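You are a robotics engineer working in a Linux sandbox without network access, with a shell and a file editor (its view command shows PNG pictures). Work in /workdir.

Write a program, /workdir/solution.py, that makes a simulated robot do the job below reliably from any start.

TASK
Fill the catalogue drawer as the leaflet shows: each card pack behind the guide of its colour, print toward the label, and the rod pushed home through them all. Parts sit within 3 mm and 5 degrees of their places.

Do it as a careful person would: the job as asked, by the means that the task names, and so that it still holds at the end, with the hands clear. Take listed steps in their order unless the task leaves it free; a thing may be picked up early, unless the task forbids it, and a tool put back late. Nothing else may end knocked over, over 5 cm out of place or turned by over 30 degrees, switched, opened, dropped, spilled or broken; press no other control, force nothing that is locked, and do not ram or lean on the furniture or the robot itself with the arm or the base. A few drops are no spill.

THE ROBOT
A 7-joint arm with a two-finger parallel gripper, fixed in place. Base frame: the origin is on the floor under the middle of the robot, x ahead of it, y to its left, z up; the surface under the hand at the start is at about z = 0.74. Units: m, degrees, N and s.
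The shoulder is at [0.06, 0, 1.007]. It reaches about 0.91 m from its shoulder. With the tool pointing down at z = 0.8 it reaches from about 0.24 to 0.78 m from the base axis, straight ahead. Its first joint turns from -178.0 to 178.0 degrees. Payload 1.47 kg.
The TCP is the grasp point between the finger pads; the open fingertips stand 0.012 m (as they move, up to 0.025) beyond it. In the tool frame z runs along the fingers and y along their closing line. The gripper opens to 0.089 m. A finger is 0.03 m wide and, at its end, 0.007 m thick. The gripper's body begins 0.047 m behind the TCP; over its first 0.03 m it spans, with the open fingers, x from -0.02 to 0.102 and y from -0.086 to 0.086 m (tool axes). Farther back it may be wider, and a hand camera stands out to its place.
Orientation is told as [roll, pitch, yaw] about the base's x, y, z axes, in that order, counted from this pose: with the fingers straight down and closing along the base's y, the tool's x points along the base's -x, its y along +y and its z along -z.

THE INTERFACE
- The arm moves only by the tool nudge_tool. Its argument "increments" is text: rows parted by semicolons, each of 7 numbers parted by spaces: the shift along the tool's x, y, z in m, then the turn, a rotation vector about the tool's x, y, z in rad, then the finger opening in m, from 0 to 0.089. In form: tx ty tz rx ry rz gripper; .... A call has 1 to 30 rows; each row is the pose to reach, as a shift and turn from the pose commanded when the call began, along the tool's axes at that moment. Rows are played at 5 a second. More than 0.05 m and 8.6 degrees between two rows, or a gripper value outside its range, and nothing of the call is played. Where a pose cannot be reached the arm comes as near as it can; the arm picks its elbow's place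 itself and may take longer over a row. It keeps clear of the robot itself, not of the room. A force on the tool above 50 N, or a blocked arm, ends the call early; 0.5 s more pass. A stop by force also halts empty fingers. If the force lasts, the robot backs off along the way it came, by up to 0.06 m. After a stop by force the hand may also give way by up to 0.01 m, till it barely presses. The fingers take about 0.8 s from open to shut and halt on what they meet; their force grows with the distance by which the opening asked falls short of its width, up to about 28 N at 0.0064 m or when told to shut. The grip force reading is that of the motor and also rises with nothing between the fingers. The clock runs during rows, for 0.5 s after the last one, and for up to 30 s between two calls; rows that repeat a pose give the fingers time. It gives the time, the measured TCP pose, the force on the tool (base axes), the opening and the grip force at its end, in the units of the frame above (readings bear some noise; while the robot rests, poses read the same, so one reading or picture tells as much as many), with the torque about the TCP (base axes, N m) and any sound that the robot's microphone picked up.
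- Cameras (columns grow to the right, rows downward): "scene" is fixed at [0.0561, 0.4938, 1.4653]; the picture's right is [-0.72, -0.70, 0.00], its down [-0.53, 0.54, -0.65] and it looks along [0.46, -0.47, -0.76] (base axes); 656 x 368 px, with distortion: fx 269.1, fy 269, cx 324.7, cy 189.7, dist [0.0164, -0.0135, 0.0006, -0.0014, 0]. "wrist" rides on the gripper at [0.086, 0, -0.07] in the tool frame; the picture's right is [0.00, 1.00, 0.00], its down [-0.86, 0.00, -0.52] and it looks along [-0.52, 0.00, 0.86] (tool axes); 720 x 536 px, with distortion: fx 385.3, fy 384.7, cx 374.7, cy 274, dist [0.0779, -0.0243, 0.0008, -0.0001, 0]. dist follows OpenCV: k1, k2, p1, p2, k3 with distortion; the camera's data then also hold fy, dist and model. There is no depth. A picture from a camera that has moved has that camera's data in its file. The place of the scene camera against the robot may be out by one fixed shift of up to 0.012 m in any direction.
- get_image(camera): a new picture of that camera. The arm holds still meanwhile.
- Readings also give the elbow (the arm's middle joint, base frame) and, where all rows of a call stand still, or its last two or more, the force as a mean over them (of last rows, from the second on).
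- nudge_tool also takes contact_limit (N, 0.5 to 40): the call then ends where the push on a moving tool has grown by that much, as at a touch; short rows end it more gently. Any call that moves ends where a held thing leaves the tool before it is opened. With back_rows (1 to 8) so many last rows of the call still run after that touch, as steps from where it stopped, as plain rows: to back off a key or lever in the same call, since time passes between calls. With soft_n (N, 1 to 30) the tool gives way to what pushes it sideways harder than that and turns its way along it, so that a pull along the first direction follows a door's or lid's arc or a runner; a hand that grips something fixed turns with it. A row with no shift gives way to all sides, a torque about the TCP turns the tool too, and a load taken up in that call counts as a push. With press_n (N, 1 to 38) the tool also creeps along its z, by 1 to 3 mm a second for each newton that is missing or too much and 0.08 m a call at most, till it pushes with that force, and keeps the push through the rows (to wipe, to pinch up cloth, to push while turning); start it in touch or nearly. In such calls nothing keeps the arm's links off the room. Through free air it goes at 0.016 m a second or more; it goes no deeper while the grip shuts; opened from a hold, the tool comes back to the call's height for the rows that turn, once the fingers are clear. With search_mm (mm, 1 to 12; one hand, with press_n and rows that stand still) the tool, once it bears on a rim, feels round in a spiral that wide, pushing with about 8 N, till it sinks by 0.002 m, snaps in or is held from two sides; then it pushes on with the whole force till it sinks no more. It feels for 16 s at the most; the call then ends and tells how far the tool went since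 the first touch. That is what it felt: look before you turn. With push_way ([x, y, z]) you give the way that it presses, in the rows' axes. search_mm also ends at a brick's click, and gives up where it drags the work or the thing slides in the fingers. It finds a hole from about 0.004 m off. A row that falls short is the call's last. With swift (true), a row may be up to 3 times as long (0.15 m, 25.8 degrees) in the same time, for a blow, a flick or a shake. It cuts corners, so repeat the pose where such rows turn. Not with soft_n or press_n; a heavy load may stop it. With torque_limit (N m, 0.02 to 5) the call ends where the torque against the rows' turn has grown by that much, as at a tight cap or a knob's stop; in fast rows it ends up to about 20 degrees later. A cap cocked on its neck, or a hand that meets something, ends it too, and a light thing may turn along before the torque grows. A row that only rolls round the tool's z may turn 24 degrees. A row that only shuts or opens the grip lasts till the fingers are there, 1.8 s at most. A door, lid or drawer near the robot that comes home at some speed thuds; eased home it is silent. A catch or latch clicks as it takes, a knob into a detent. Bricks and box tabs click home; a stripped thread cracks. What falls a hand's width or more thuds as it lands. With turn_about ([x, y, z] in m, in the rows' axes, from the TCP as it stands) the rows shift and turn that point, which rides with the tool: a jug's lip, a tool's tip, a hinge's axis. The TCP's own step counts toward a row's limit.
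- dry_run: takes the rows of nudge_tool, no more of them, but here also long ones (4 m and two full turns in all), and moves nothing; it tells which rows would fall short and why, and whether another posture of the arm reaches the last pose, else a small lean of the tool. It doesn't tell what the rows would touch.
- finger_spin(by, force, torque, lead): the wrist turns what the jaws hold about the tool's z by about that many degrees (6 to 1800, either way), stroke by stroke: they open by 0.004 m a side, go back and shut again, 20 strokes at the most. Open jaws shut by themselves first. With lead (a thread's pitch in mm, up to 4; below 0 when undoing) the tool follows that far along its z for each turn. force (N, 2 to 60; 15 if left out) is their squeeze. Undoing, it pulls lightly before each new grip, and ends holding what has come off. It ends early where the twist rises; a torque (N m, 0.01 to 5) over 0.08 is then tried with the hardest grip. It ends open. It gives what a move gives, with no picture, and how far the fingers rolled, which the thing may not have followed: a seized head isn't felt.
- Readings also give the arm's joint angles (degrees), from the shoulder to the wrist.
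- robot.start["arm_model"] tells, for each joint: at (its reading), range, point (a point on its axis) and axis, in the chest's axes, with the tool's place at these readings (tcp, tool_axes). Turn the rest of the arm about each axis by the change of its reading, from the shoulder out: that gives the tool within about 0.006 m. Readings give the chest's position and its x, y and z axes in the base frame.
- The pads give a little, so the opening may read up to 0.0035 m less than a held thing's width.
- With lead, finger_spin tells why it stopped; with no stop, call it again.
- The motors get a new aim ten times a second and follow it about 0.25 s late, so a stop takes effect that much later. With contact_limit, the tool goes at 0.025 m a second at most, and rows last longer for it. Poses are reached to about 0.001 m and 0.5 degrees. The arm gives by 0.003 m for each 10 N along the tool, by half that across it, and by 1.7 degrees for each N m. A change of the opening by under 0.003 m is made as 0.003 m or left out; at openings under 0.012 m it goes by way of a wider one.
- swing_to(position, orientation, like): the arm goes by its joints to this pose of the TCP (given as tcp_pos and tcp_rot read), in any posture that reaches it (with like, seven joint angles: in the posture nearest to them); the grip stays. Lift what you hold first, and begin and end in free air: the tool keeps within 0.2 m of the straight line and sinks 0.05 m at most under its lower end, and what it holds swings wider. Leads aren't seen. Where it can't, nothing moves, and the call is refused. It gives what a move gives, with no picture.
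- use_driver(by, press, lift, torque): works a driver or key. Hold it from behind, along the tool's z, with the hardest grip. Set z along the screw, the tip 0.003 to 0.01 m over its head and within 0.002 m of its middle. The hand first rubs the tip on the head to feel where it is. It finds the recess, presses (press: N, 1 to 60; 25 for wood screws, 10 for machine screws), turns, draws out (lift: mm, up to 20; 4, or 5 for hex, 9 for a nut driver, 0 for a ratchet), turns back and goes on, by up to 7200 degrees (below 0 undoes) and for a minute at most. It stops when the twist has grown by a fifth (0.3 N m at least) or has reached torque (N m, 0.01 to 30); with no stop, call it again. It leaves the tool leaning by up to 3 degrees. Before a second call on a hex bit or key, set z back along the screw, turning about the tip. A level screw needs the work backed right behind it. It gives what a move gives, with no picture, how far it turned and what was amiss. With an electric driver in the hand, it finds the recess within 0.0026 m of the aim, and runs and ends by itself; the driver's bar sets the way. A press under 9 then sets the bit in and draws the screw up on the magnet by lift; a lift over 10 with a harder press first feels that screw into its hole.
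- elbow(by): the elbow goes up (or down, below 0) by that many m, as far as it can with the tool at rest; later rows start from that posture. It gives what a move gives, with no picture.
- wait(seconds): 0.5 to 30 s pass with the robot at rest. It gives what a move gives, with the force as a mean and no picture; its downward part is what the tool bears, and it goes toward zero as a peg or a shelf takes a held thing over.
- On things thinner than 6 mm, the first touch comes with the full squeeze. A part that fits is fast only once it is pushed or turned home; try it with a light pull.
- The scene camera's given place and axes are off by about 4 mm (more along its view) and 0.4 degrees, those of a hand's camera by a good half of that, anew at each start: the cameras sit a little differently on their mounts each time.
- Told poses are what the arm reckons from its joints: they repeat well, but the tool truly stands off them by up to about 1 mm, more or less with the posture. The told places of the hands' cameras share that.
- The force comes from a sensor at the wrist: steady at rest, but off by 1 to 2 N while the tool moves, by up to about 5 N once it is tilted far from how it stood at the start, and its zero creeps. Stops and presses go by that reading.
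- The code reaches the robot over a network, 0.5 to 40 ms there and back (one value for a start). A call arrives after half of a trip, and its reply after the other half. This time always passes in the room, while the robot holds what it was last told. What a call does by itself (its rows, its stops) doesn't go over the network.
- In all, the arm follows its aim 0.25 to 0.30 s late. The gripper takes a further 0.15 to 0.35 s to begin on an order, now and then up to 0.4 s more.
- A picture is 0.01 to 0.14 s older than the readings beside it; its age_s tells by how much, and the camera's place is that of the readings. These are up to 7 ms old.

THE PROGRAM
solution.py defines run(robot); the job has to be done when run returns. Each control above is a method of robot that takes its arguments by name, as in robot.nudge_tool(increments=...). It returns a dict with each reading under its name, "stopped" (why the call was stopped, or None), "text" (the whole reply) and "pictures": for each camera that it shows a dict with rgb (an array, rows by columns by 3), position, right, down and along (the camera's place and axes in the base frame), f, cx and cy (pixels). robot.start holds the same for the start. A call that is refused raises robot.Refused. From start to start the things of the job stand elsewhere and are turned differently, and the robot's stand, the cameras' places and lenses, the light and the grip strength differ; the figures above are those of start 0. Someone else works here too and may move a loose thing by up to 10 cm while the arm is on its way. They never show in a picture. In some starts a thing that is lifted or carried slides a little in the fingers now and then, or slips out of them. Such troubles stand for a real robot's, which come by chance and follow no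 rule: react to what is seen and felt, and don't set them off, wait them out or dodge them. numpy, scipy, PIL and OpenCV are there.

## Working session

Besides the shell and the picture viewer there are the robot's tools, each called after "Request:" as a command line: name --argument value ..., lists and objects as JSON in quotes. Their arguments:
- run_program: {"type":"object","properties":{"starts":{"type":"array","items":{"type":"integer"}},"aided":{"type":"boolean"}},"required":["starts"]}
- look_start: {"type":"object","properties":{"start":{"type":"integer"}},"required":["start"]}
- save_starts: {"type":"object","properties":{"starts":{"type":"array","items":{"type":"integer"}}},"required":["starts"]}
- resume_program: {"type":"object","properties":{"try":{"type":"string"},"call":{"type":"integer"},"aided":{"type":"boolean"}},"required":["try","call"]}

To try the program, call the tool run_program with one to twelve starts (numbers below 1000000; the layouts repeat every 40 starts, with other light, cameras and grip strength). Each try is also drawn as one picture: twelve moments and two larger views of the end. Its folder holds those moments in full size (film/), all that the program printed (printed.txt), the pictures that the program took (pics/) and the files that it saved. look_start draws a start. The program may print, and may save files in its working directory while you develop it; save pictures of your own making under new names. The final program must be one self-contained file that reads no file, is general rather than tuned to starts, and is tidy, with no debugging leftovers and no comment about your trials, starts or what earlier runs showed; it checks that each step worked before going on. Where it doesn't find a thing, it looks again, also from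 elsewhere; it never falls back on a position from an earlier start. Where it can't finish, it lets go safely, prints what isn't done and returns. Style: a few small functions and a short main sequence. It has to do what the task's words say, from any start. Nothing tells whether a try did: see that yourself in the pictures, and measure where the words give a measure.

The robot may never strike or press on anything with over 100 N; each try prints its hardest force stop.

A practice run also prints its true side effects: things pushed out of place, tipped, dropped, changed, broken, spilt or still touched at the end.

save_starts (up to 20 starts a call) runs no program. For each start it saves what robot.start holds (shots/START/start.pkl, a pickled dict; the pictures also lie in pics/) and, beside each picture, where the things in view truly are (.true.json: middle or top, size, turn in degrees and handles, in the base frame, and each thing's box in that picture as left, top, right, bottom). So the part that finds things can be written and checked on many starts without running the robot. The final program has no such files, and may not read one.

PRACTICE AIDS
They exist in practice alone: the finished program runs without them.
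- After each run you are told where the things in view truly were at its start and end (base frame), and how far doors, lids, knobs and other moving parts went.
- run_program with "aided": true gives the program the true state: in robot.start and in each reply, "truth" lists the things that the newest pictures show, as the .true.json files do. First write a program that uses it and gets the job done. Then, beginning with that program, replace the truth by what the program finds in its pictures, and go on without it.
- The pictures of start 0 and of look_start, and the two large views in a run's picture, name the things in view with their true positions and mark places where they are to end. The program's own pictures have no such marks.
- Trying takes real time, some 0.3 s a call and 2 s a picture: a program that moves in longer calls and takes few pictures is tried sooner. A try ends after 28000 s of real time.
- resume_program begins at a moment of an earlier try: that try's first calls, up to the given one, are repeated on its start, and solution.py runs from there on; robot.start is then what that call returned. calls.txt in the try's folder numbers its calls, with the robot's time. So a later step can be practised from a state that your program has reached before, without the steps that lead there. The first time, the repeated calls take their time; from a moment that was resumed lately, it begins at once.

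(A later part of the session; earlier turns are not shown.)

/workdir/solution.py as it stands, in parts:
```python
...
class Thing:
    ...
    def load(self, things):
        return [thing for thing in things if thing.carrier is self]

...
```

View /workdir/tmp/c2689.png

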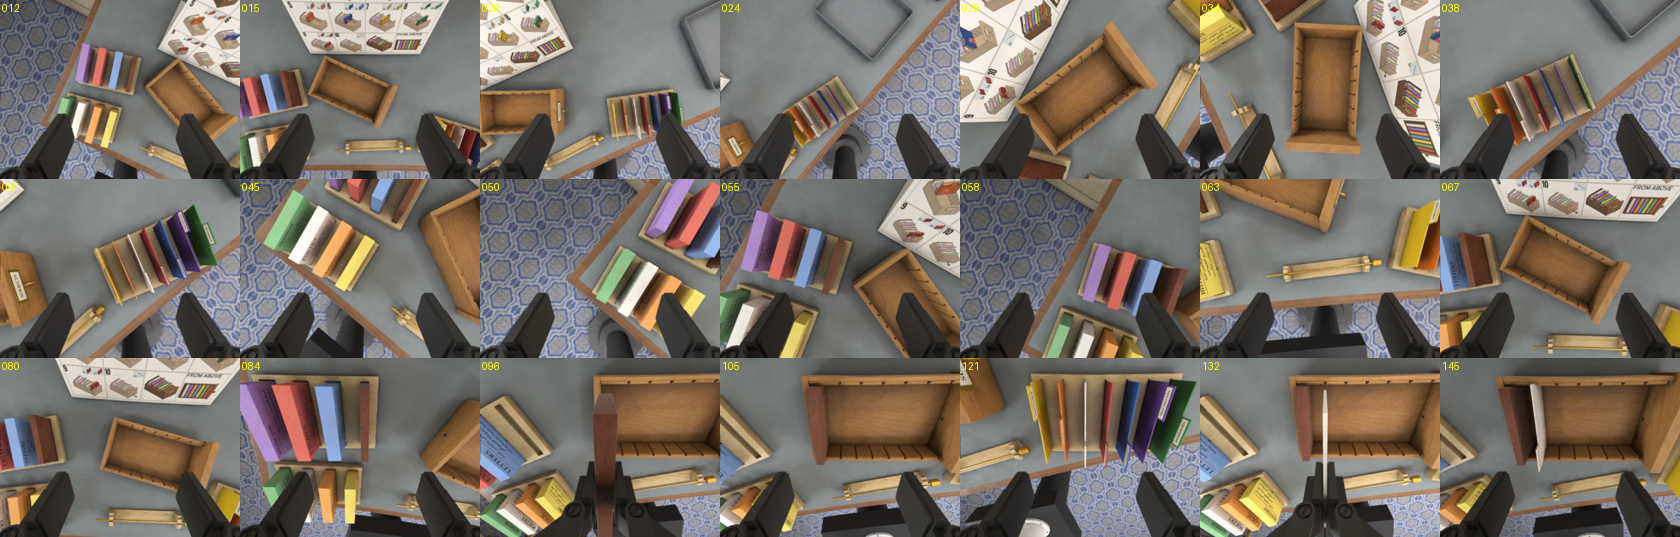

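Request:
run_program --starts '[2905,3120,3161,3207,3257,3299,3344,3386,3428,3472,3515,3559]'

```text
start 2905: the program ran to its end; ended at 1071 s after 608 calls; force stops 0; side effects: none; picture: runs/097_start2905/film.png
truly, at the start (base frame, m): catalogue drawer middle [0.535, -0.122, 0.787], turned -94.0 degrees; guide card middle [0.424, -0.486, 0.793], turned -99.0 degrees; card pack middle [0.564, 0.226, 0.783], turned -72.0 degrees; guide card middle [0.406, -0.593, 0.793], turned -99.0 degrees; card pack middle [0.329, 0.279, 0.783], turned -80.0 degrees; guide card middle [0.442, -0.379, 0.793], turned -99.0 degrees; card pack middle [0.357, 0.114, 0.783], turned -80.0 degrees; guide card middle [0.418, -0.522, 0.793], turned -99.0 degrees; card pack middle [0.582, 0.173, 0.783], turned -72.0 degrees; guide card middle [0.436, -0.415, 0.793], turned -99.0 degrees; card pack middle [0.348, 0.169, 0.783], turned -80.0 degrees; guide card middle [0.412, -0.557, 0.793], turned -99.0 degrees; card pack middle [0.546, 0.279, 0.783], turned -72.0 degrees; guide card middle [0.43, -0.451, 0.793], turned -99.0 degrees; card pack middle [0.339, 0.224, 0.783], turned -80.0 degrees; follower block middle [0.599, 0.12, 0.785], turned -72.0 degrees
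truly, at the end (base frame, m): catalogue drawer middle [0.535, -0.122, 0.787], turned -86.0 degrees; guide card middle [0.542, -0.223, 0.801], turned -86.0 degrees; card pack middle [0.541, -0.206, 0.791], turned -86.0 degrees; guide card middle [0.54, -0.191, 0.801], turned -86.0 degrees; card pack middle [0.538, -0.174, 0.791], turned -86.0 degrees; guide card middle [0.537, -0.159, 0.801], turned -86.0 degrees; card pack middle [0.537, -0.143, 0.791], turned -86.0 degrees; guide card middle [0.535, -0.127, 0.801], turned -86.0 degrees; card pack middle [0.535, -0.11, 0.791], turned -86.0 degrees; guide card middle [0.533, -0.095, 0.801], turned -86.0 degrees; card pack middle [0.531, -0.078, 0.791], turned -86.0 degrees; guide card middle [0.532, -0.064, 0.801], turned -86.0 degrees; card pack middle [0.53, -0.048, 0.791], turned -86.0 degrees; guide card middle [0.529, -0.031, 0.801], turned -86.0 degrees; card pack middle [0.528, -0.015, 0.791], turned -86.0 degrees; follower block middle [0.527, 0.005, 0.793], turned -86.0 degrees
The drawer is filled and the rod is home.

start 3120: the program ran to its end; ended at 699 s after 436 calls; force stops 0; side effects: none; picture: runs/097_start3120/film.png
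truly, at the start (base frame, m): catalogue drawer middle [0.497, -0.048, 0.787], turned -79.0 degrees; guide card middle [0.443, -0.403, 0.793], turned -83.0 degrees; card pack middle [0.532, 0.324, 0.783], turned -85.0 degrees; guide card middle [0.456, -0.51, 0.793], turned -83.0 degrees; card pack middle [0.33, 0.364, 0.783], turned -88.0 degrees; guide card middle [0.43, -0.295, 0.793], turned -83.0 degrees; card pack middle [0.337, 0.196, 0.783], turned -88.0 degrees; guide card middle [0.447, -0.438, 0.793], turned -83.0 degrees; card pack middle [0.537, 0.268, 0.783], turned -85.0 degrees; guide card middle [0.434, -0.331, 0.793], turned -83.0 degrees; card pack middle [0.334, 0.252, 0.783], turned -88.0 degrees; guide card middle [0.451, -0.474, 0.793], turned -83.0 degrees; card pack middle [0.527, 0.379, 0.783], turned -85.0 degrees; guide card middle [0.439, -0.367, 0.793], turned -83.0 degrees; card pack middle [0.332, 0.308, 0.783], turned -88.0 degrees; follower block middle [0.543, 0.212, 0.785], turned -85.0 degrees
truly, at the end (base frame, m): catalogue drawer middle [0.498, -0.048, 0.787], turned -79.0 degrees; guide card middle [0.517, -0.148, 0.801], turned -79.0 degrees; card pack middle [0.514, -0.132, 0.791], turned -79.0 degrees; guide card middle [0.511, -0.116, 0.801], turned -79.0 degrees; card pack middle [0.507, -0.1, 0.791], turned -79.0 degrees; guide card middle [0.505, -0.085, 0.801], turned -79.0 degrees; card pack middle [0.502, -0.07, 0.791], turned -80.0 degrees; guide card middle [0.499, -0.054, 0.801], turned -79.0 degrees; card pack middle [0.496, -0.038, 0.791], turned -79.0 degrees; guide card middle [0.493, -0.022, 0.801], turned -79.0 degrees; card pack middle [0.489, -0.006, 0.791], turned -79.0 degrees; guide card middle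 [0.487, 0.01, 0.801], turned -79.0 degrees; card pack middle [0.485, 0.024, 0.791], turned -79.0 degrees; guide card middle [0.481, 0.04, 0.801], turned -79.0 degrees; card pack middle [0.478, 0.056, 0.791], turned -80.0 degrees; follower block middle [0.474, 0.077, 0.793], turned -79.0 degrees
The drawer is filled and the rod is home.

start 3161: the program ran to its end; ended at 807 s after 492 calls; force stops 0; side effects: none; picture: runs/097_start3161/film.png
truly, at the start (base frame, m): catalogue drawer middle [0.652, -0.034, 0.787], turned -88.0 degrees; guide card middle [0.546, -0.384, 0.793], turned -98.0 degrees; card pack middle [0.67, 0.307, 0.783], turned -92.0 degrees; guide card middle [0.531, -0.491, 0.793], turned -98.0 degrees; card pack middle [0.441, 0.343, 0.783], turned -92.0 degrees; guide card middle [0.561, -0.277, 0.793], turned -98.0 degrees; card pack middle [0.435, 0.176, 0.783], turned -92.0 degrees; guide card middle [0.541, -0.419, 0.793], turned -98.0 degrees; card pack middle [0.667, 0.251, 0.783], turned -92.0 degrees; guide card middle [0.556, -0.312, 0.793], turned -98.0 degrees; card pack middle [0.437, 0.232, 0.783], turned -92.0 degrees; guide card middle [0.536, -0.455, 0.793], turned -98.0 degrees; card pack middle [0.672, 0.363, 0.783], turned -92.0 degrees; guide card middle [0.551, -0.348, 0.793], turned -98.0 degrees; card pack middle [0.439, 0.288, 0.783], turned -92.0 degrees; follower block middle [0.665, 0.195, 0.785], turned -92.0 degrees
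truly, at the end (base frame, m): catalogue drawer middle [0.652, -0.034, 0.787], turned -86.0 degrees; guide card middle [0.659, -0.135, 0.801], turned -86.0 degrees; card pack middle [0.659, -0.119, 0.791], turned -86.0 degrees; guide card middle [0.658, -0.103, 0.801], turned -86.0 degrees; card pack middle [0.655, -0.087, 0.791], turned -86.0 degrees; guide card middle [0.654, -0.071, 0.801], turned -86.0 degrees; card pack middle [0.654, -0.055, 0.791], turned -85.0 degrees; guide card middle [0.652, -0.039, 0.801], turned -86.0 degrees; card pack middle [0.652, -0.024, 0.791], turned -86.0 degrees; guide card middle [0.651, -0.007, 0.801], turned -86.0 degrees; card pack middle [0.649, 0.008, 0.791], turned -86.0 degrees; guide card middle [0.649, 0.025, 0.801], turned -86.0 degrees; card pack middle [0.646, 0.04, 0.791], turned -86.0 degrees; guide card middle [0.645, 0.056, 0.801], turned -86.0 degrees; card pack middle [0.644, 0.072, 0.791], turned -86.0 degrees; follower block middle [0.644, 0.093, 0.793], turned -86.0 degrees
The drawer is filled and the rod is home.

start 3207: the program ran to its end; ended at 777 s after 468 calls; force stops 0; side effects: none; picture: runs/097_start3207/film.png
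truly, at the start (base frame, m): catalogue drawer middle [0.71, 0.016, 0.787], turned -108.0 degrees; guide card middle [0.548, -0.348, 0.793], turned -112.0 degrees; card pack middle [0.668, 0.388, 0.783], turned -99.0 degrees; guide card middle [0.508, -0.449, 0.793], turned -112.0 degrees; card pack middle [0.478, 0.444, 0.783], turned -92.0 degrees; guide card middle [0.588, -0.248, 0.793], turned -112.0 degrees; card pack middle [0.472, 0.276, 0.783], turned -92.0 degrees; guide card middle [0.534, -0.382, 0.793], turned -112.0 degrees; card pack middle [0.659, 0.333, 0.783], turned -99.0 degrees; guide card middle [0.574, -0.281, 0.793], turned -112.0 degrees; card pack middle [0.474, 0.332, 0.783], turned -92.0 degrees; guide card middle [0.521, -0.415, 0.793], turned -112.0 degrees; card pack middle [0.677, 0.444, 0.783], turned -99.0 degrees; guide card middle [0.561, -0.315, 0.793], turned -112.0 degrees; card pack middle [0.476, 0.388, 0.783], turned -92.0 degrees; follower block middle [0.65, 0.278, 0.785], turned -99.0 degrees
truly, at the end (base frame, m): catalogue drawer middle [0.711, 0.016, 0.787], turned -94.0 degrees; guide card middle [0.703, -0.086, 0.801], turned -94.0 degrees; card pack middle [0.705, -0.069, 0.791], turned -94.0 degrees; guide card middle [0.706, -0.054, 0.801], turned -94.0 degrees; card pack middle [0.706, -0.038, 0.791], turned -95.0 degrees; guide card middle [0.708, -0.022, 0.801], turned -94.0 degrees; card pack middle [0.709, -0.005, 0.791], turned -94.0 degrees; guide card middle [0.71, 0.01, 0.801], turned -94.0 degrees; card pack middle [0.712, 0.026, 0.791], turned -95.0 degrees; guide card middle [0.713, 0.042, 0.801], turned -94.0 degrees; card pack middle [0.714, 0.058, 0.791], turned -95.0 degrees; guide card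 middle [0.716, 0.074, 0.801], turned -94.0 degrees; card pack middle [0.716, 0.09, 0.791], turned -93.0 degrees; guide card middle [0.718, 0.106, 0.801], turned -94.0 degrees; card pack middle [0.719, 0.122, 0.791], turned -96.0 degrees; follower block middle [0.721, 0.143, 0.793], turned -94.0 degrees
The drawer is filled and the rod is home.

start 3257: the program ran to its end; ended at 682 s after 432 calls; force stops 0; side effects: none; picture: runs/097_start3257/film.png
truly, at the start (base frame, m): catalogue drawer middle [0.626, -0.089, 0.787], turned -89.0 degrees; guide card middle [0.433, -0.376, 0.793], turned -93.0 degrees; card pack middle [0.689, 0.266, 0.783], turned -102.0 degrees; guide card middle [0.428, -0.484, 0.793], turned -93.0 degrees; card pack middle [0.458, 0.329, 0.783], turned -94.0 degrees; guide card middle [0.438, -0.268, 0.793], turned -93.0 degrees; card pack middle [0.446, 0.162, 0.783], turned -94.0 degrees; guide card middle [0.431, -0.412, 0.793], turned -93.0 degrees; card pack middle [0.677, 0.211, 0.783], turned -102.0 degrees; guide card middle [0.436, -0.304, 0.793], turned -93.0 degrees; card pack middle [0.45, 0.217, 0.783], turned -94.0 degrees; guide card middle [0.43, -0.448, 0.793], turned -93.0 degrees; card pack middle [0.7, 0.321, 0.783], turned -102.0 degrees; guide card middle [0.434, -0.34, 0.793], turned -93.0 degrees; card pack middle [0.454, 0.273, 0.783], turned -94.0 degrees; follower block middle [0.665, 0.156, 0.785], turned -102.0 degrees
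truly, at the end (base frame, m): catalogue drawer middle [0.626, -0.089, 0.787], turned -89.0 degrees; guide card middle [0.628, -0.191, 0.801], turned -89.0 degrees; card pack middle [0.628, -0.175, 0.791], turned -89.0 degrees; guide card middle [0.627, -0.159, 0.801], turned -89.0 degrees; card pack middle [0.627, -0.142, 0.791], turned -89.0 degrees; guide card middle [0.626, -0.127, 0.801], turned -89.0 degrees; card pack middle [0.626, -0.112, 0.791], turned -89.0 degrees; guide card middle [0.627, -0.095, 0.801], turned -89.0 degrees; card pack middle [0.627, -0.079, 0.791], turned -90.0 degrees; guide card middle [0.626, -0.063, 0.801], turned -89.0 degrees; card pack middle [0.625, -0.047, 0.791], turned -89.0 degrees; guide card middle [0.625, -0.031, 0.801], turned -89.0 degrees; card pack middle [0.625, -0.014, 0.791], turned -90.0 degrees; guide card middle [0.625, 0.001, 0.801], turned -89.0 degrees; card pack middle [0.625, 0.017, 0.791], turned -89.0 degrees; follower block middle [0.625, 0.038, 0.793], turned -89.0 degrees
The drawer is filled and the rod is home.

start 3299: the program ran to its end; ended at 707 s after 442 calls; force stops 0; side effects: none; picture: runs/097_start3299/film.png
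truly, at the start (base frame, m): catalogue drawer middle [0.623, -0.049, 0.787], turned -77.0 degrees; guide card middle [0.541, -0.381, 0.793], turned -124.0 degrees; card pack middle [0.679, 0.307, 0.783], turned -101.0 degrees; guide card middle [0.48, -0.47, 0.793], turned -124.0 degrees; card pack middle [0.433, 0.365, 0.783], turned -93.0 degrees; guide card middle [0.602, -0.291, 0.793], turned -124.0 degrees; card pack middle [0.423, 0.197, 0.783], turned -93.0 degrees; guide card middle [0.521, -0.411, 0.793], turned -124.0 degrees; card pack middle [0.668, 0.252, 0.783], turned -101.0 degrees; guide card middle [0.581, -0.321, 0.793], turned -124.0 degrees; card pack middle [0.426, 0.253, 0.783], turned -93.0 degrees; guide card middle [0.501, -0.44, 0.793], turned -124.0 degrees; card pack middle [0.69, 0.362, 0.783], turned -101.0 degrees; guide card middle [0.561, -0.351, 0.793], turned -124.0 degrees; card pack middle [0.429, 0.309, 0.783], turned -93.0 degrees; follower block middle [0.657, 0.197, 0.785], turned -101.0 degrees
truly, at the end (base frame, m): catalogue drawer middle [0.623, -0.048, 0.787], turned -73.0 degrees; guide card middle [0.653, -0.145, 0.801], turned -73.0 degrees; card pack middle [0.648, -0.129, 0.791], turned -73.0 degrees; guide card middle [0.644, -0.115, 0.801], turned -73.0 degrees; card pack middle [0.638, -0.099, 0.791], turned -73.0 degrees; guide card middle [0.635, -0.084, 0.801], turned -73.0 degrees; card pack middle [0.63, -0.068, 0.791], turned -73.0 degrees; guide card middle [0.625, -0.053, 0.801], turned -73.0 degrees; card pack middle [0.621, -0.037, 0.791], turned -73.0 degrees; guide card middle [0.616, -0.022, 0.801], turned -73.0 degrees; card pack middle [0.61, -0.007, 0.791], turned -73.0 degrees; guide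 card middle [0.607, 0.008, 0.801], turned -73.0 degrees; card pack middle [0.602, 0.024, 0.791], turned -73.0 degrees; guide card middle [0.597, 0.038, 0.801], turned -73.0 degrees; card pack middle [0.593, 0.054, 0.791], turned -73.0 degrees; follower block middle [0.586, 0.073, 0.793], turned -73.0 degrees
The drawer is filled and the rod is home.

start 3344: the program ran to its end; ended at 1146 s after 574 calls; force stops 0; side effects: none; picture: runs/097_start3344/film.png
truly, at the start (base frame, m): catalogue drawer middle [0.587, 0.003, 0.787], turned -89.0 degrees; guide card middle [0.492, -0.409, 0.793], turned -114.0 degrees; card pack middle [0.629, 0.325, 0.783], turned -91.0 degrees; guide card middle [0.448, -0.508, 0.793], turned -114.0 degrees; card pack middle [0.39, 0.335, 0.783], turned -89.0 degrees; guide card middle [0.535, -0.31, 0.793], turned -114.0 degrees; card pack middle [0.393, 0.167, 0.783], turned -89.0 degrees; guide card middle [0.477, -0.442, 0.793], turned -114.0 degrees; card pack middle [0.628, 0.269, 0.783], turned -91.0 degrees; guide card middle [0.521, -0.343, 0.793], turned -114.0 degrees; card pack middle [0.392, 0.223, 0.783], turned -89.0 degrees; guide card middle [0.463, -0.475, 0.793], turned -114.0 degrees; card pack middle [0.63, 0.381, 0.783], turned -91.0 degrees; guide card middle [0.506, -0.376, 0.793], turned -114.0 degrees; card pack middle [0.391, 0.279, 0.783], turned -89.0 degrees; follower block middle [0.626, 0.213, 0.785], turned -91.0 degrees
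truly, at the end (base frame, m): catalogue drawer middle [0.587, 0.002, 0.787], turned -81.0 degrees; guide card middle [0.603, -0.098, 0.801], turned -81.0 degrees; card pack middle [0.601, -0.083, 0.791], turned -81.0 degrees; guide card middle [0.598, -0.066, 0.801], turned -81.0 degrees; card pack middle [0.595, -0.051, 0.791], turned -81.0 degrees; guide card middle [0.593, -0.035, 0.801], turned -81.0 degrees; card pack middle [0.59, -0.02, 0.791], turned -81.0 degrees; guide card middle [0.588, -0.004, 0.801], turned -81.0 degrees; card pack middle [0.586, 0.011, 0.791], turned -81.0 degrees; guide card middle [0.583, 0.028, 0.801], turned -81.0 degrees; card pack middle [0.58, 0.044, 0.791], turned -81.0 degrees; guide card middle [0.579, 0.06, 0.801], turned -81.0 degrees; card pack middle [0.576, 0.076, 0.791], turned -80.0 degrees; guide card middle [0.573, 0.091, 0.801], turned -81.0 degrees; card pack middle [0.57, 0.106, 0.791], turned -81.0 degrees; follower block middle [0.567, 0.128, 0.793], turned -81.0 degrees
solution.py:1718: UserWarning: Gimbal lock detected. Setting third angle to zero since it is not possible to uniquely determine all angles.
  if leans_in_stand(desk, part) and tip_back(arm, desk, part):
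The drawer is filled and the rod is home.

start 3386: the program ran to its end; ended at 952 s after 566 calls; force stops 0; side effects: none; picture: runs/097_start3386/film.png
truly, at the start (base frame, m): catalogue drawer middle [0.684, -0.123, 0.787], turned -88.0 degrees; guide card middle [0.602, -0.463, 0.793], turned -125.0 degrees; card pack middle [0.651, 0.24, 0.783], turned -82.0 degrees; guide card middle [0.54, -0.551, 0.793], turned -125.0 degrees; card pack middle [0.472, 0.315, 0.783], turned -90.0 degrees; guide card middle [0.663, -0.374, 0.793], turned -125.0 degrees; card pack middle [0.474, 0.147, 0.783], turned -90.0 degrees; guide card middle [0.581, -0.492, 0.793], turned -125.0 degrees; card pack middle [0.659, 0.184, 0.783], turned -82.0 degrees; guide card middle [0.643, -0.403, 0.793], turned -125.0 degrees; card pack middle [0.473, 0.203, 0.783], turned -90.0 degrees; guide card middle [0.561, -0.522, 0.793], turned -125.0 degrees; card pack middle [0.643, 0.295, 0.783], turned -82.0 degrees; guide card middle [0.622, -0.433, 0.793], turned -125.0 degrees; card pack middle [0.473, 0.259, 0.783], turned -90.0 degrees; follower block middle [0.667, 0.129, 0.785], turned -82.0 degrees
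truly, at the end (base frame, m): catalogue drawer middle [0.714, -0.102, 0.787], turned -89.0 degrees; guide card middle [0.717, -0.203, 0.801], turned -89.0 degrees; card pack middle [0.717, -0.186, 0.791], turned -89.0 degrees; guide card middle [0.716, -0.171, 0.801], turned -88.0 degrees; card pack middle [0.714, -0.155, 0.791], turned -88.0 degrees; guide card middle [0.715, -0.139, 0.801], turned -88.0 degrees; card pack middle [0.715, -0.124, 0.791], turned -89.0 degrees; guide card middle [0.714, -0.107, 0.801], turned -89.0 degrees; card pack middle [0.714, -0.09, 0.791], turned -89.0 degrees; guide card middle [0.713, -0.075, 0.801], turned -89.0 degrees; card pack middle [0.712, -0.059, 0.791], turned -88.0 degrees; guide card middle [0.712, -0.043, 0.801], turned -89.0 degrees; card pack middle [0.712, -0.027, 0.791], turned -88.0 degrees; guide card middle [0.711, -0.012, 0.801], turned -89.0 degrees; card pack middle [0.712, 0.005, 0.791], turned -88.0 degrees; follower block middle [0.711, 0.025, 0.793], turned -88.0 degrees
The drawer is filled and the rod is home.

start 3428: the program ran to its end; ended at 749 s after 468 calls; force stops 0; side effects: none; picture: runs/097_start3428/film.png
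truly, at the start (base frame, m): catalogue drawer middle [0.605, -0.008, 0.787], turned -77.0 degrees; guide card middle [0.467, -0.343, 0.793], turned -69.0 degrees; card pack middle [0.575, 0.314, 0.783], turned -99.0 degrees; guide card middle [0.505, -0.444, 0.793], turned -69.0 degrees; card pack middle [0.376, 0.365, 0.783], turned -87.0 degrees; guide card middle [0.428, -0.242, 0.793], turned -69.0 degrees; card pack middle [0.387, 0.197, 0.783], turned -87.0 degrees; guide card middle [0.479, -0.376, 0.793], turned -69.0 degrees; card pack middle [0.566, 0.259, 0.783], turned -99.0 degrees; guide card middle [0.441, -0.275, 0.793], turned -69.0 degrees; card pack middle [0.383, 0.253, 0.783], turned -87.0 degrees; guide card middle [0.492, -0.41, 0.793], turned -69.0 degrees; card pack middle [0.583, 0.37, 0.783], turned -99.0 degrees; guide card middle [0.454, -0.309, 0.793], turned -69.0 degrees; card pack middle [0.38, 0.309, 0.783], turned -87.0 degrees; follower block middle [0.557, 0.204, 0.785], turned -99.0 degrees
truly, at the end (base frame, m): catalogue drawer middle [0.606, -0.008, 0.787], turned -78.0 degrees; guide card middle [0.628, -0.107, 0.801], turned -78.0 degrees; card pack middle [0.625, -0.091, 0.791], turned -77.0 degrees; guide card middle [0.621, -0.076, 0.801], turned -78.0 degrees; card pack middle [0.616, -0.06, 0.791], turned -77.0 degrees; guide card middle [0.614, -0.044, 0.801], turned -78.0 degrees; card pack middle [0.61, -0.029, 0.791], turned -78.0 degrees; guide card middle [0.608, -0.013, 0.801], turned -77.0 degrees; card pack middle [0.604, 0.002, 0.791], turned -78.0 degrees; guide card middle [0.601, 0.018, 0.801], turned -78.0 degrees; card pack middle [0.596, 0.034, 0.791], turned -78.0 degrees; guide card middle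 [0.593, 0.049, 0.801], turned -78.0 degrees; card pack middle [0.59, 0.065, 0.791], turned -78.0 degrees; guide card middle [0.586, 0.08, 0.801], turned -77.0 degrees; card pack middle [0.583, 0.096, 0.791], turned -78.0 degrees; follower block middle [0.578, 0.116, 0.793], turned -78.0 degrees
The drawer is filled and the rod is home.

start 3472: the program ran to its end; ended at 728 s after 437 calls; force stops 0; side effects: none; picture: runs/097_start3472/film.png
truly, at the start (base frame, m): catalogue drawer middle [0.663, -0.029, 0.787], turned -99.0 degrees; guide card middle [0.575, -0.363, 0.793], turned -102.0 degrees; card pack middle [0.706, 0.29, 0.783], turned -82.0 degrees; guide card middle [0.552, -0.468, 0.793], turned -102.0 degrees; card pack middle [0.495, 0.394, 0.783], turned -85.0 degrees; guide card middle [0.599, -0.257, 0.793], turned -102.0 degrees; card pack middle [0.509, 0.226, 0.783], turned -85.0 degrees; guide card middle [0.568, -0.398, 0.793], turned -102.0 degrees; card pack middle [0.714, 0.235, 0.783], turned -82.0 degrees; guide card middle [0.591, -0.293, 0.793], turned -102.0 degrees; card pack middle [0.504, 0.282, 0.783], turned -85.0 degrees; guide card middle [0.56, -0.433, 0.793], turned -102.0 degrees; card pack middle [0.698, 0.346, 0.783], turned -82.0 degrees; guide card middle [0.583, -0.328, 0.793], turned -102.0 degrees; card pack middle [0.5, 0.338, 0.783], turned -85.0 degrees; follower block middle [0.722, 0.18, 0.785], turned -82.0 degrees
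truly, at the end (base frame, m): catalogue drawer middle [0.664, -0.028, 0.787], turned -79.0 degrees; guide card middle [0.684, -0.128, 0.801], turned -79.0 degrees; card pack middle [0.681, -0.112, 0.791], turned -79.0 degrees; guide card middle [0.677, -0.096, 0.801], turned -79.0 degrees; card pack middle [0.673, -0.08, 0.791], turned -79.0 degrees; guide card middle [0.671, -0.065, 0.801], turned -79.0 degrees; card pack middle [0.668, -0.05, 0.791], turned -79.0 degrees; guide card middle [0.665, -0.034, 0.801], turned -79.0 degrees; card pack middle [0.663, -0.018, 0.791], turned -79.0 degrees; guide card middle [0.659, -0.002, 0.801], turned -79.0 degrees; card pack middle [0.655, 0.012, 0.791], turned -79.0 degrees; guide card middle [0.652, 0.029, 0.801], turned -79.0 degrees; card pack middle [0.649, 0.044, 0.791], turned -79.0 degrees; guide card middle [0.646, 0.06, 0.801], turned -79.0 degrees; card pack middle [0.643, 0.076, 0.791], turned -79.0 degrees; follower block middle [0.639, 0.096, 0.793], turned -79.0 degrees
The drawer is filled and the rod is home.

start 3515: the program ran to its end; ended at 746 s after 450 calls; force stops 0; side effects: none; picture: runs/097_start3515/film.png
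truly, at the start (base frame, m): catalogue drawer middle [0.535, -0.005, 0.787], turned -92.0 degrees; guide card middle [0.518, -0.351, 0.793], turned -122.0 degrees; card pack middle [0.615, 0.337, 0.783], turned -98.0 degrees; guide card middle [0.461, -0.442, 0.793], turned -122.0 degrees; card pack middle [0.381, 0.424, 0.783], turned -90.0 degrees; guide card middle [0.575, -0.259, 0.793], turned -122.0 degrees; card pack middle [0.381, 0.256, 0.783], turned -90.0 degrees; guide card middle [0.499, -0.381, 0.793], turned -122.0 degrees; card pack middle [0.608, 0.281, 0.783], turned -98.0 degrees; guide card middle [0.556, -0.289, 0.793], turned -122.0 degrees; card pack middle [0.381, 0.312, 0.783], turned -90.0 degrees; guide card middle [0.48, -0.412, 0.793], turned -122.0 degrees; card pack middle [0.622, 0.392, 0.783], turned -98.0 degrees; guide card middle [0.537, -0.32, 0.793], turned -122.0 degrees; card pack middle [0.381, 0.368, 0.783], turned -90.0 degrees; follower block middle [0.6, 0.226, 0.785], turned -98.0 degrees
truly, at the end (base frame, m): catalogue drawer middle [0.536, -0.005, 0.787], turned -114.0 degrees; guide card middle [0.495, -0.098, 0.801], turned -114.0 degrees; card pack middle [0.502, -0.083, 0.791], turned -113.0 degrees; guide card middle [0.508, -0.069, 0.801], turned -114.0 degrees; card pack middle [0.514, -0.053, 0.791], turned -113.0 degrees; guide card middle [0.52, -0.039, 0.801], turned -114.0 degrees; card pack middle [0.528, -0.025, 0.791], turned -114.0 degrees; guide card middle [0.534, -0.01, 0.801], turned -114.0 degrees; card pack middle [0.541, 0.005, 0.791], turned -114.0 degrees; guide card middle [0.547, 0.019, 0.801], turned -113.0 degrees; card pack middle [0.552, 0.034, 0.791], turned -114.0 degrees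; guide card middle [0.559, 0.049, 0.801], turned -114.0 degrees; card pack middle [0.566, 0.063, 0.791], turned -115.0 degrees; guide card middle [0.572, 0.078, 0.801], turned -114.0 degrees; card pack middle [0.579, 0.092, 0.791], turned -113.0 degrees; follower block middle [0.586, 0.112, 0.793], turned -114.0 degrees
The drawer is filled and the rod is home.

start 3559: the program ran to its end; ended at 745 s after 454 calls; force stops 0; side effects: none; picture: runs/097_start3559/film.png
truly, at the start (base frame, m): catalogue drawer middle [0.576, -0.043, 0.787], turned -90.0 degrees; guide card middle [0.574, -0.352, 0.793], turned -94.0 degrees; card pack middle [0.642, 0.324, 0.783], turned -82.0 degrees; guide card middle [0.568, -0.46, 0.793], turned -94.0 degrees; card pack middle [0.44, 0.389, 0.783], turned -86.0 degrees; guide card middle [0.581, -0.244, 0.793], turned -94.0 degrees; card pack middle [0.451, 0.221, 0.783], turned -86.0 degrees; guide card middle [0.572, -0.388, 0.793], turned -94.0 degrees; card pack middle [0.65, 0.268, 0.783], turned -82.0 degrees; guide card middle [0.579, -0.28, 0.793], turned -94.0 degrees; card pack middle [0.447, 0.277, 0.783], turned -86.0 degrees; guide card middle [0.57, -0.424, 0.793], turned -94.0 degrees; card pack middle [0.634, 0.379, 0.783], turned -82.0 degrees; guide card middle [0.577, -0.316, 0.793], turned -94.0 degrees; card pack middle [0.443, 0.333, 0.783], turned -86.0 degrees; follower block middle [0.658, 0.213, 0.785], turned -82.0 degrees
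truly, at the end (base frame, m): catalogue drawer middle [0.606, -0.032, 0.787], turned -68.0 degrees; guide card middle [0.643, -0.126, 0.801], turned -68.0 degrees; card pack middle [0.639, -0.112, 0.791], turned -68.0 degrees; guide card middle [0.632, -0.096, 0.801], turned -68.0 degrees; card pack middle [0.625, -0.081, 0.791], turned -69.0 degrees; guide card middle [0.62, -0.066, 0.801], turned -68.0 degrees; card pack middle [0.614, -0.052, 0.791], turned -68.0 degrees; guide card middle [0.608, -0.037, 0.801], turned -68.0 degrees; card pack middle [0.602, -0.021, 0.791], turned -68.0 degrees; guide card middle [0.596, -0.007, 0.801], turned -68.0 degrees; card pack middle [0.589, 0.007, 0.791], turned -68.0 degrees; guide card middle [0.584, 0.022, 0.801], turned -68.0 degrees; card pack middle [0.578, 0.036, 0.791], turned -68.0 degrees; guide card middle [0.571, 0.052, 0.801], turned -68.0 degrees; card pack middle [0.567, 0.066, 0.791], turned -69.0 degrees; follower block middle [0.558, 0.085, 0.793], turned -68.0 degrees
The drawer is filled and the rod is home.
```

```bash
cd /workdir; python - <<'E'
import numpy as np
D={2905:"535 -122 542 -223 541 -206 540 -191 538 -174 537 -159 537 -143 535 -127 535 -110 533 -95 531 -78 532 -64 530 -48 529 -31 528 -15 527 5",
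3120:"498 -48 517 -148 514 -132 511 -116 507 -100 505 -85 502 -70 499 -54 496 -38 493 -22 489 -6 487 10 485 24 481 40 478 56 474 77",
3161:"652 -34 659 -135 659 -119 658 -103 655 -87 654 -71 654 -55 652 -39 652 -24 651 -7 649 8 649 25 646 40 645 56 644 72 644 93",
3207:"711 16 703 -86 705 -69 706 -54 706 -38 708 -22 709 -5 710 10 712 26 713 42 714 58 716 74 716 90 718 106 719 122 721 143",
3257:"626 -89 628 -191 628 -175 627 -159 627 -142 626 -127 626 -112 627 -95 627 -79 626 -63 625 -47 625 -31 625 -14 625 1 625 17 625 38",
3299:"623 -48 653 -145 648 -129 644 -115 638 -99 635 -84 630 -68 625 -53 621 -37 616 -22 610 -7 607 8 602 24 597 38 593 54 586 73",
3344:"587 2 603 -98 601 -83 598 -66 595 -51 593 -35 590 -20 588 -4 586 11 583 28 580 44 579 60 576 76 573 91 570 106 567 128",
3386:"714 -102 717 -203 717 -186 716 -171 714 -155 715 -139 715 -124 714 -107 714 -90 713 -75 712 -59 712 -43 712 -27 711 -12 712 5 711 25",
3428:"606 -8 628 -107 625 -91 621 -76 616 -60 614 -44 610 -29 608 -13 604 2 601 18 596 34 593 49 590 65 586 80 583 96 578 116",
3472:"664 -28 684 -128 681 -112 677 -96 673 -80 671 -65 668 -50 665 -34 663 -18 659 -2 655 12 652 29 649 44 646 60 643 76 639 96",
3515:"536 -5 495 -98 502 -83 508 -69 514 -53 520 -39 528 -25 534 -10 541 5 547 19 552 34 559 49 566 63 572 78 579 92 586 112",
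3559:"606 -32 643 -126 639 -112 632 -96 625 -81 620 -66 614 -52 608 -37 602 -21 596 -7 589 7 584 22 578 36 571 52 567 66 558 85"}
s=np.r_[0,102-16*np.arange(14),-126.5]
for k,v in D.items():
    P=np.array(v.split(),float).reshape(-1,2); ref=[0,*range(1,15,2)]
    u=np.polyfit(s[ref],P[ref],1)[0]; u/=np.linalg.norm(u); o=(P[ref]-s[ref,None]*u).mean(0)
    print(k,'worst mm: fitted origin %.1f, told origin %.1f'%tuple(np.linalg.norm(P-q-s[:,None]*u,axis=1).max() for q in (o,P[0])))
from PIL import Image,ImageDraw
import glob
W=Image.new('RGB',(1600,900)); R=ImageDraw.Draw(W)
for i,k in enumerate(D):
    W.paste(Image.open(f'runs/097_start{k}/film.png').crop((691,600,1228,1000)).resize((400,298)),(i%4*400,i//4*300)); R.text((i%4*400+3,i//4*300+3),str(k),fill=(255,0,0))
    print(k,len(glob.glob(f'runs/097_start{k}/pics/*_wrist.png')),end='; ')
W.save('tmp/ends.png')
import json
W=Image.new('RGB',(1680,895)); R=ImageDraw.Draw(W); n=0
for k in D:
    F=sorted(glob.glob(f'runs/097_start{k}/pics/*_wrist.json')); J=[json.load(open(f)) for f in F]
    A=[np.array(j['position'])+0.34*np.array(j['along']) for j in J]; last=-9
    for i in range(17,len(F)-1):
        if np.linalg.norm(A[i]-A[i+1])<0.025 and np.dot(J[i]['right'],J[i+1]['right'])<0.95 and i>last+3 and n<35:
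            last=i; W.paste(Image.open(F[i+1][:-5]+'.png').resize((240,179)),(n%7*240,n//7*179)); R.text((n%7*240+2,n//7*179+2),f'{k} {i}',fill=(255,0,0)); n+=1
W.crop((0,0,1680,179*((n+6)//7))).save('tmp/mishaps.png')
E
md5sum solution.py tmp/final_v4.py; grep -nE "dbg|snap\(|truth|pickle|open\(| log\(" solution.py
```

```text
2905 worst mm: fitted origin 1.9, told origin 2.4
3120 worst mm: fitted origin 1.4, told origin 1.5
3161 worst mm: fitted origin 1.1, told origin 1.6
3207 worst mm: fitted origin 1.0, told origin 1.0
3257 worst mm: fitted origin 1.1, told origin 1.1
3299 worst mm: fitted origin 1.3, told origin 1.7
3344 worst mm: fitted origin 1.4, told origin 1.2
3386 worst mm: fitted origin 1.5, told origin 2.0
3428 worst mm: fitted origin 1.8, told origin 1.9
3472 worst mm: fitted origin 1.6, told origin 1.9
3515 worst mm: fitted origin 1.1, told origin 1.5
3559 worst mm: fitted origin 1.5, told origin 1.7
2905 97; 3120 63; 3161 82; 3207 70; 3257 63; 3299 65; 3344 88; 3386 89; 3428 68; 3472 65; 3515 65; 3559 66; 9a83af50f85d237ce90dd4dbfe46dd5c  solution.py
9a83af50f85d237ce90dd4dbfe46dd5c  tmp/final_v4.py
```

View /workdir/tmp/ends.png

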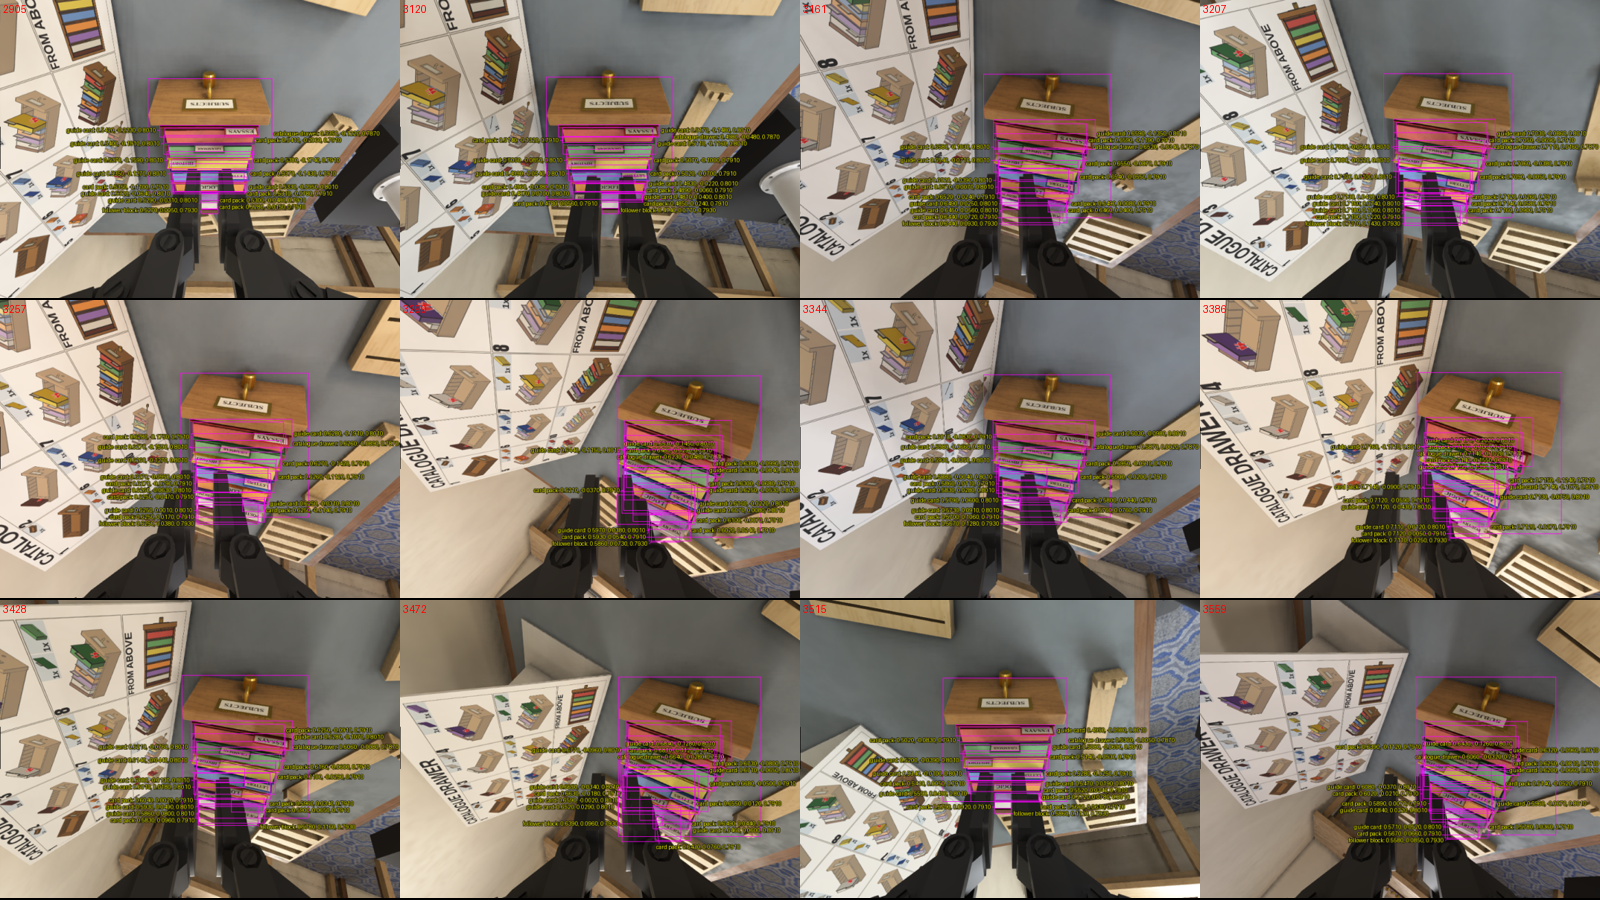

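View /workdir/tmp/mishaps.png

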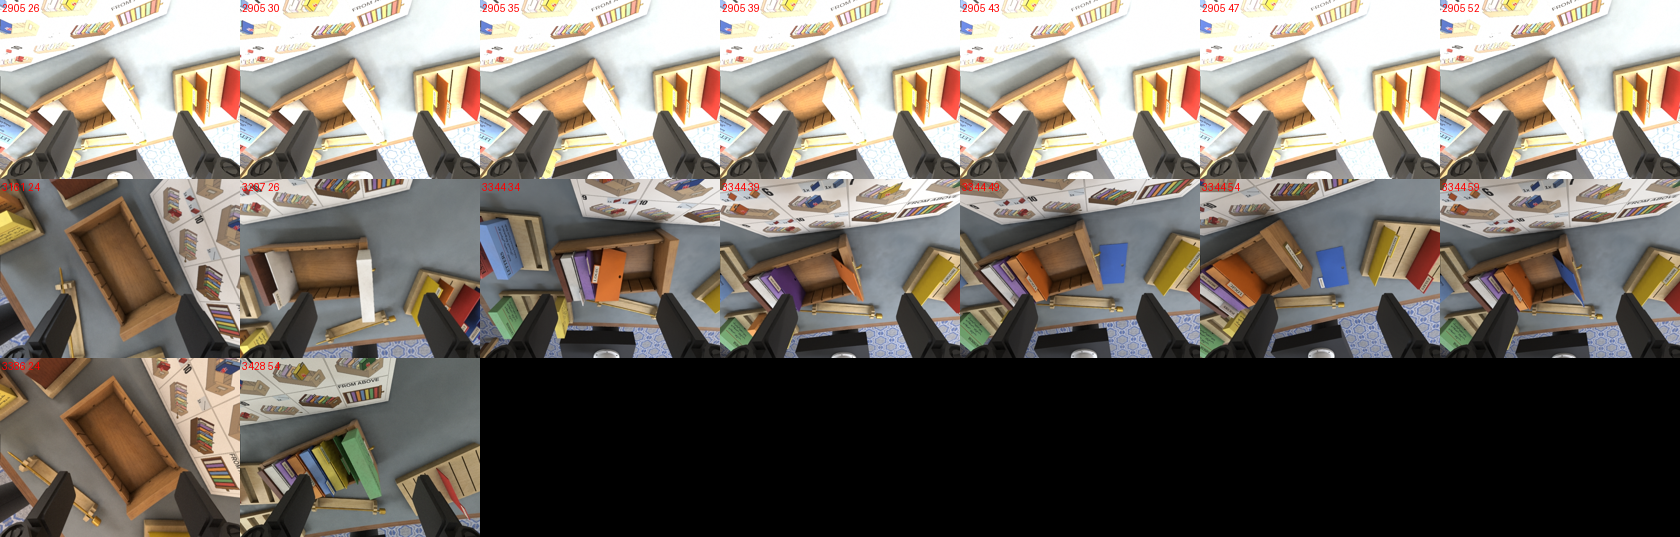

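```bash
cd /workdir && md5sum solution.py tmp/final_v4.py && python3 -c "import ast;ast.parse(open('solution.py').read());print('parses')" && wc -l solution.py && grep -nE "open\(|imwrite|\.save\(|truth|pickle" solution.py | head
```

```text
9a83af50f85d237ce90dd4dbfe46dd5c  solution.py
9a83af50f85d237ce90dd4dbfe46dd5c  tmp/final_v4.py
parses
1813 solution.py
```

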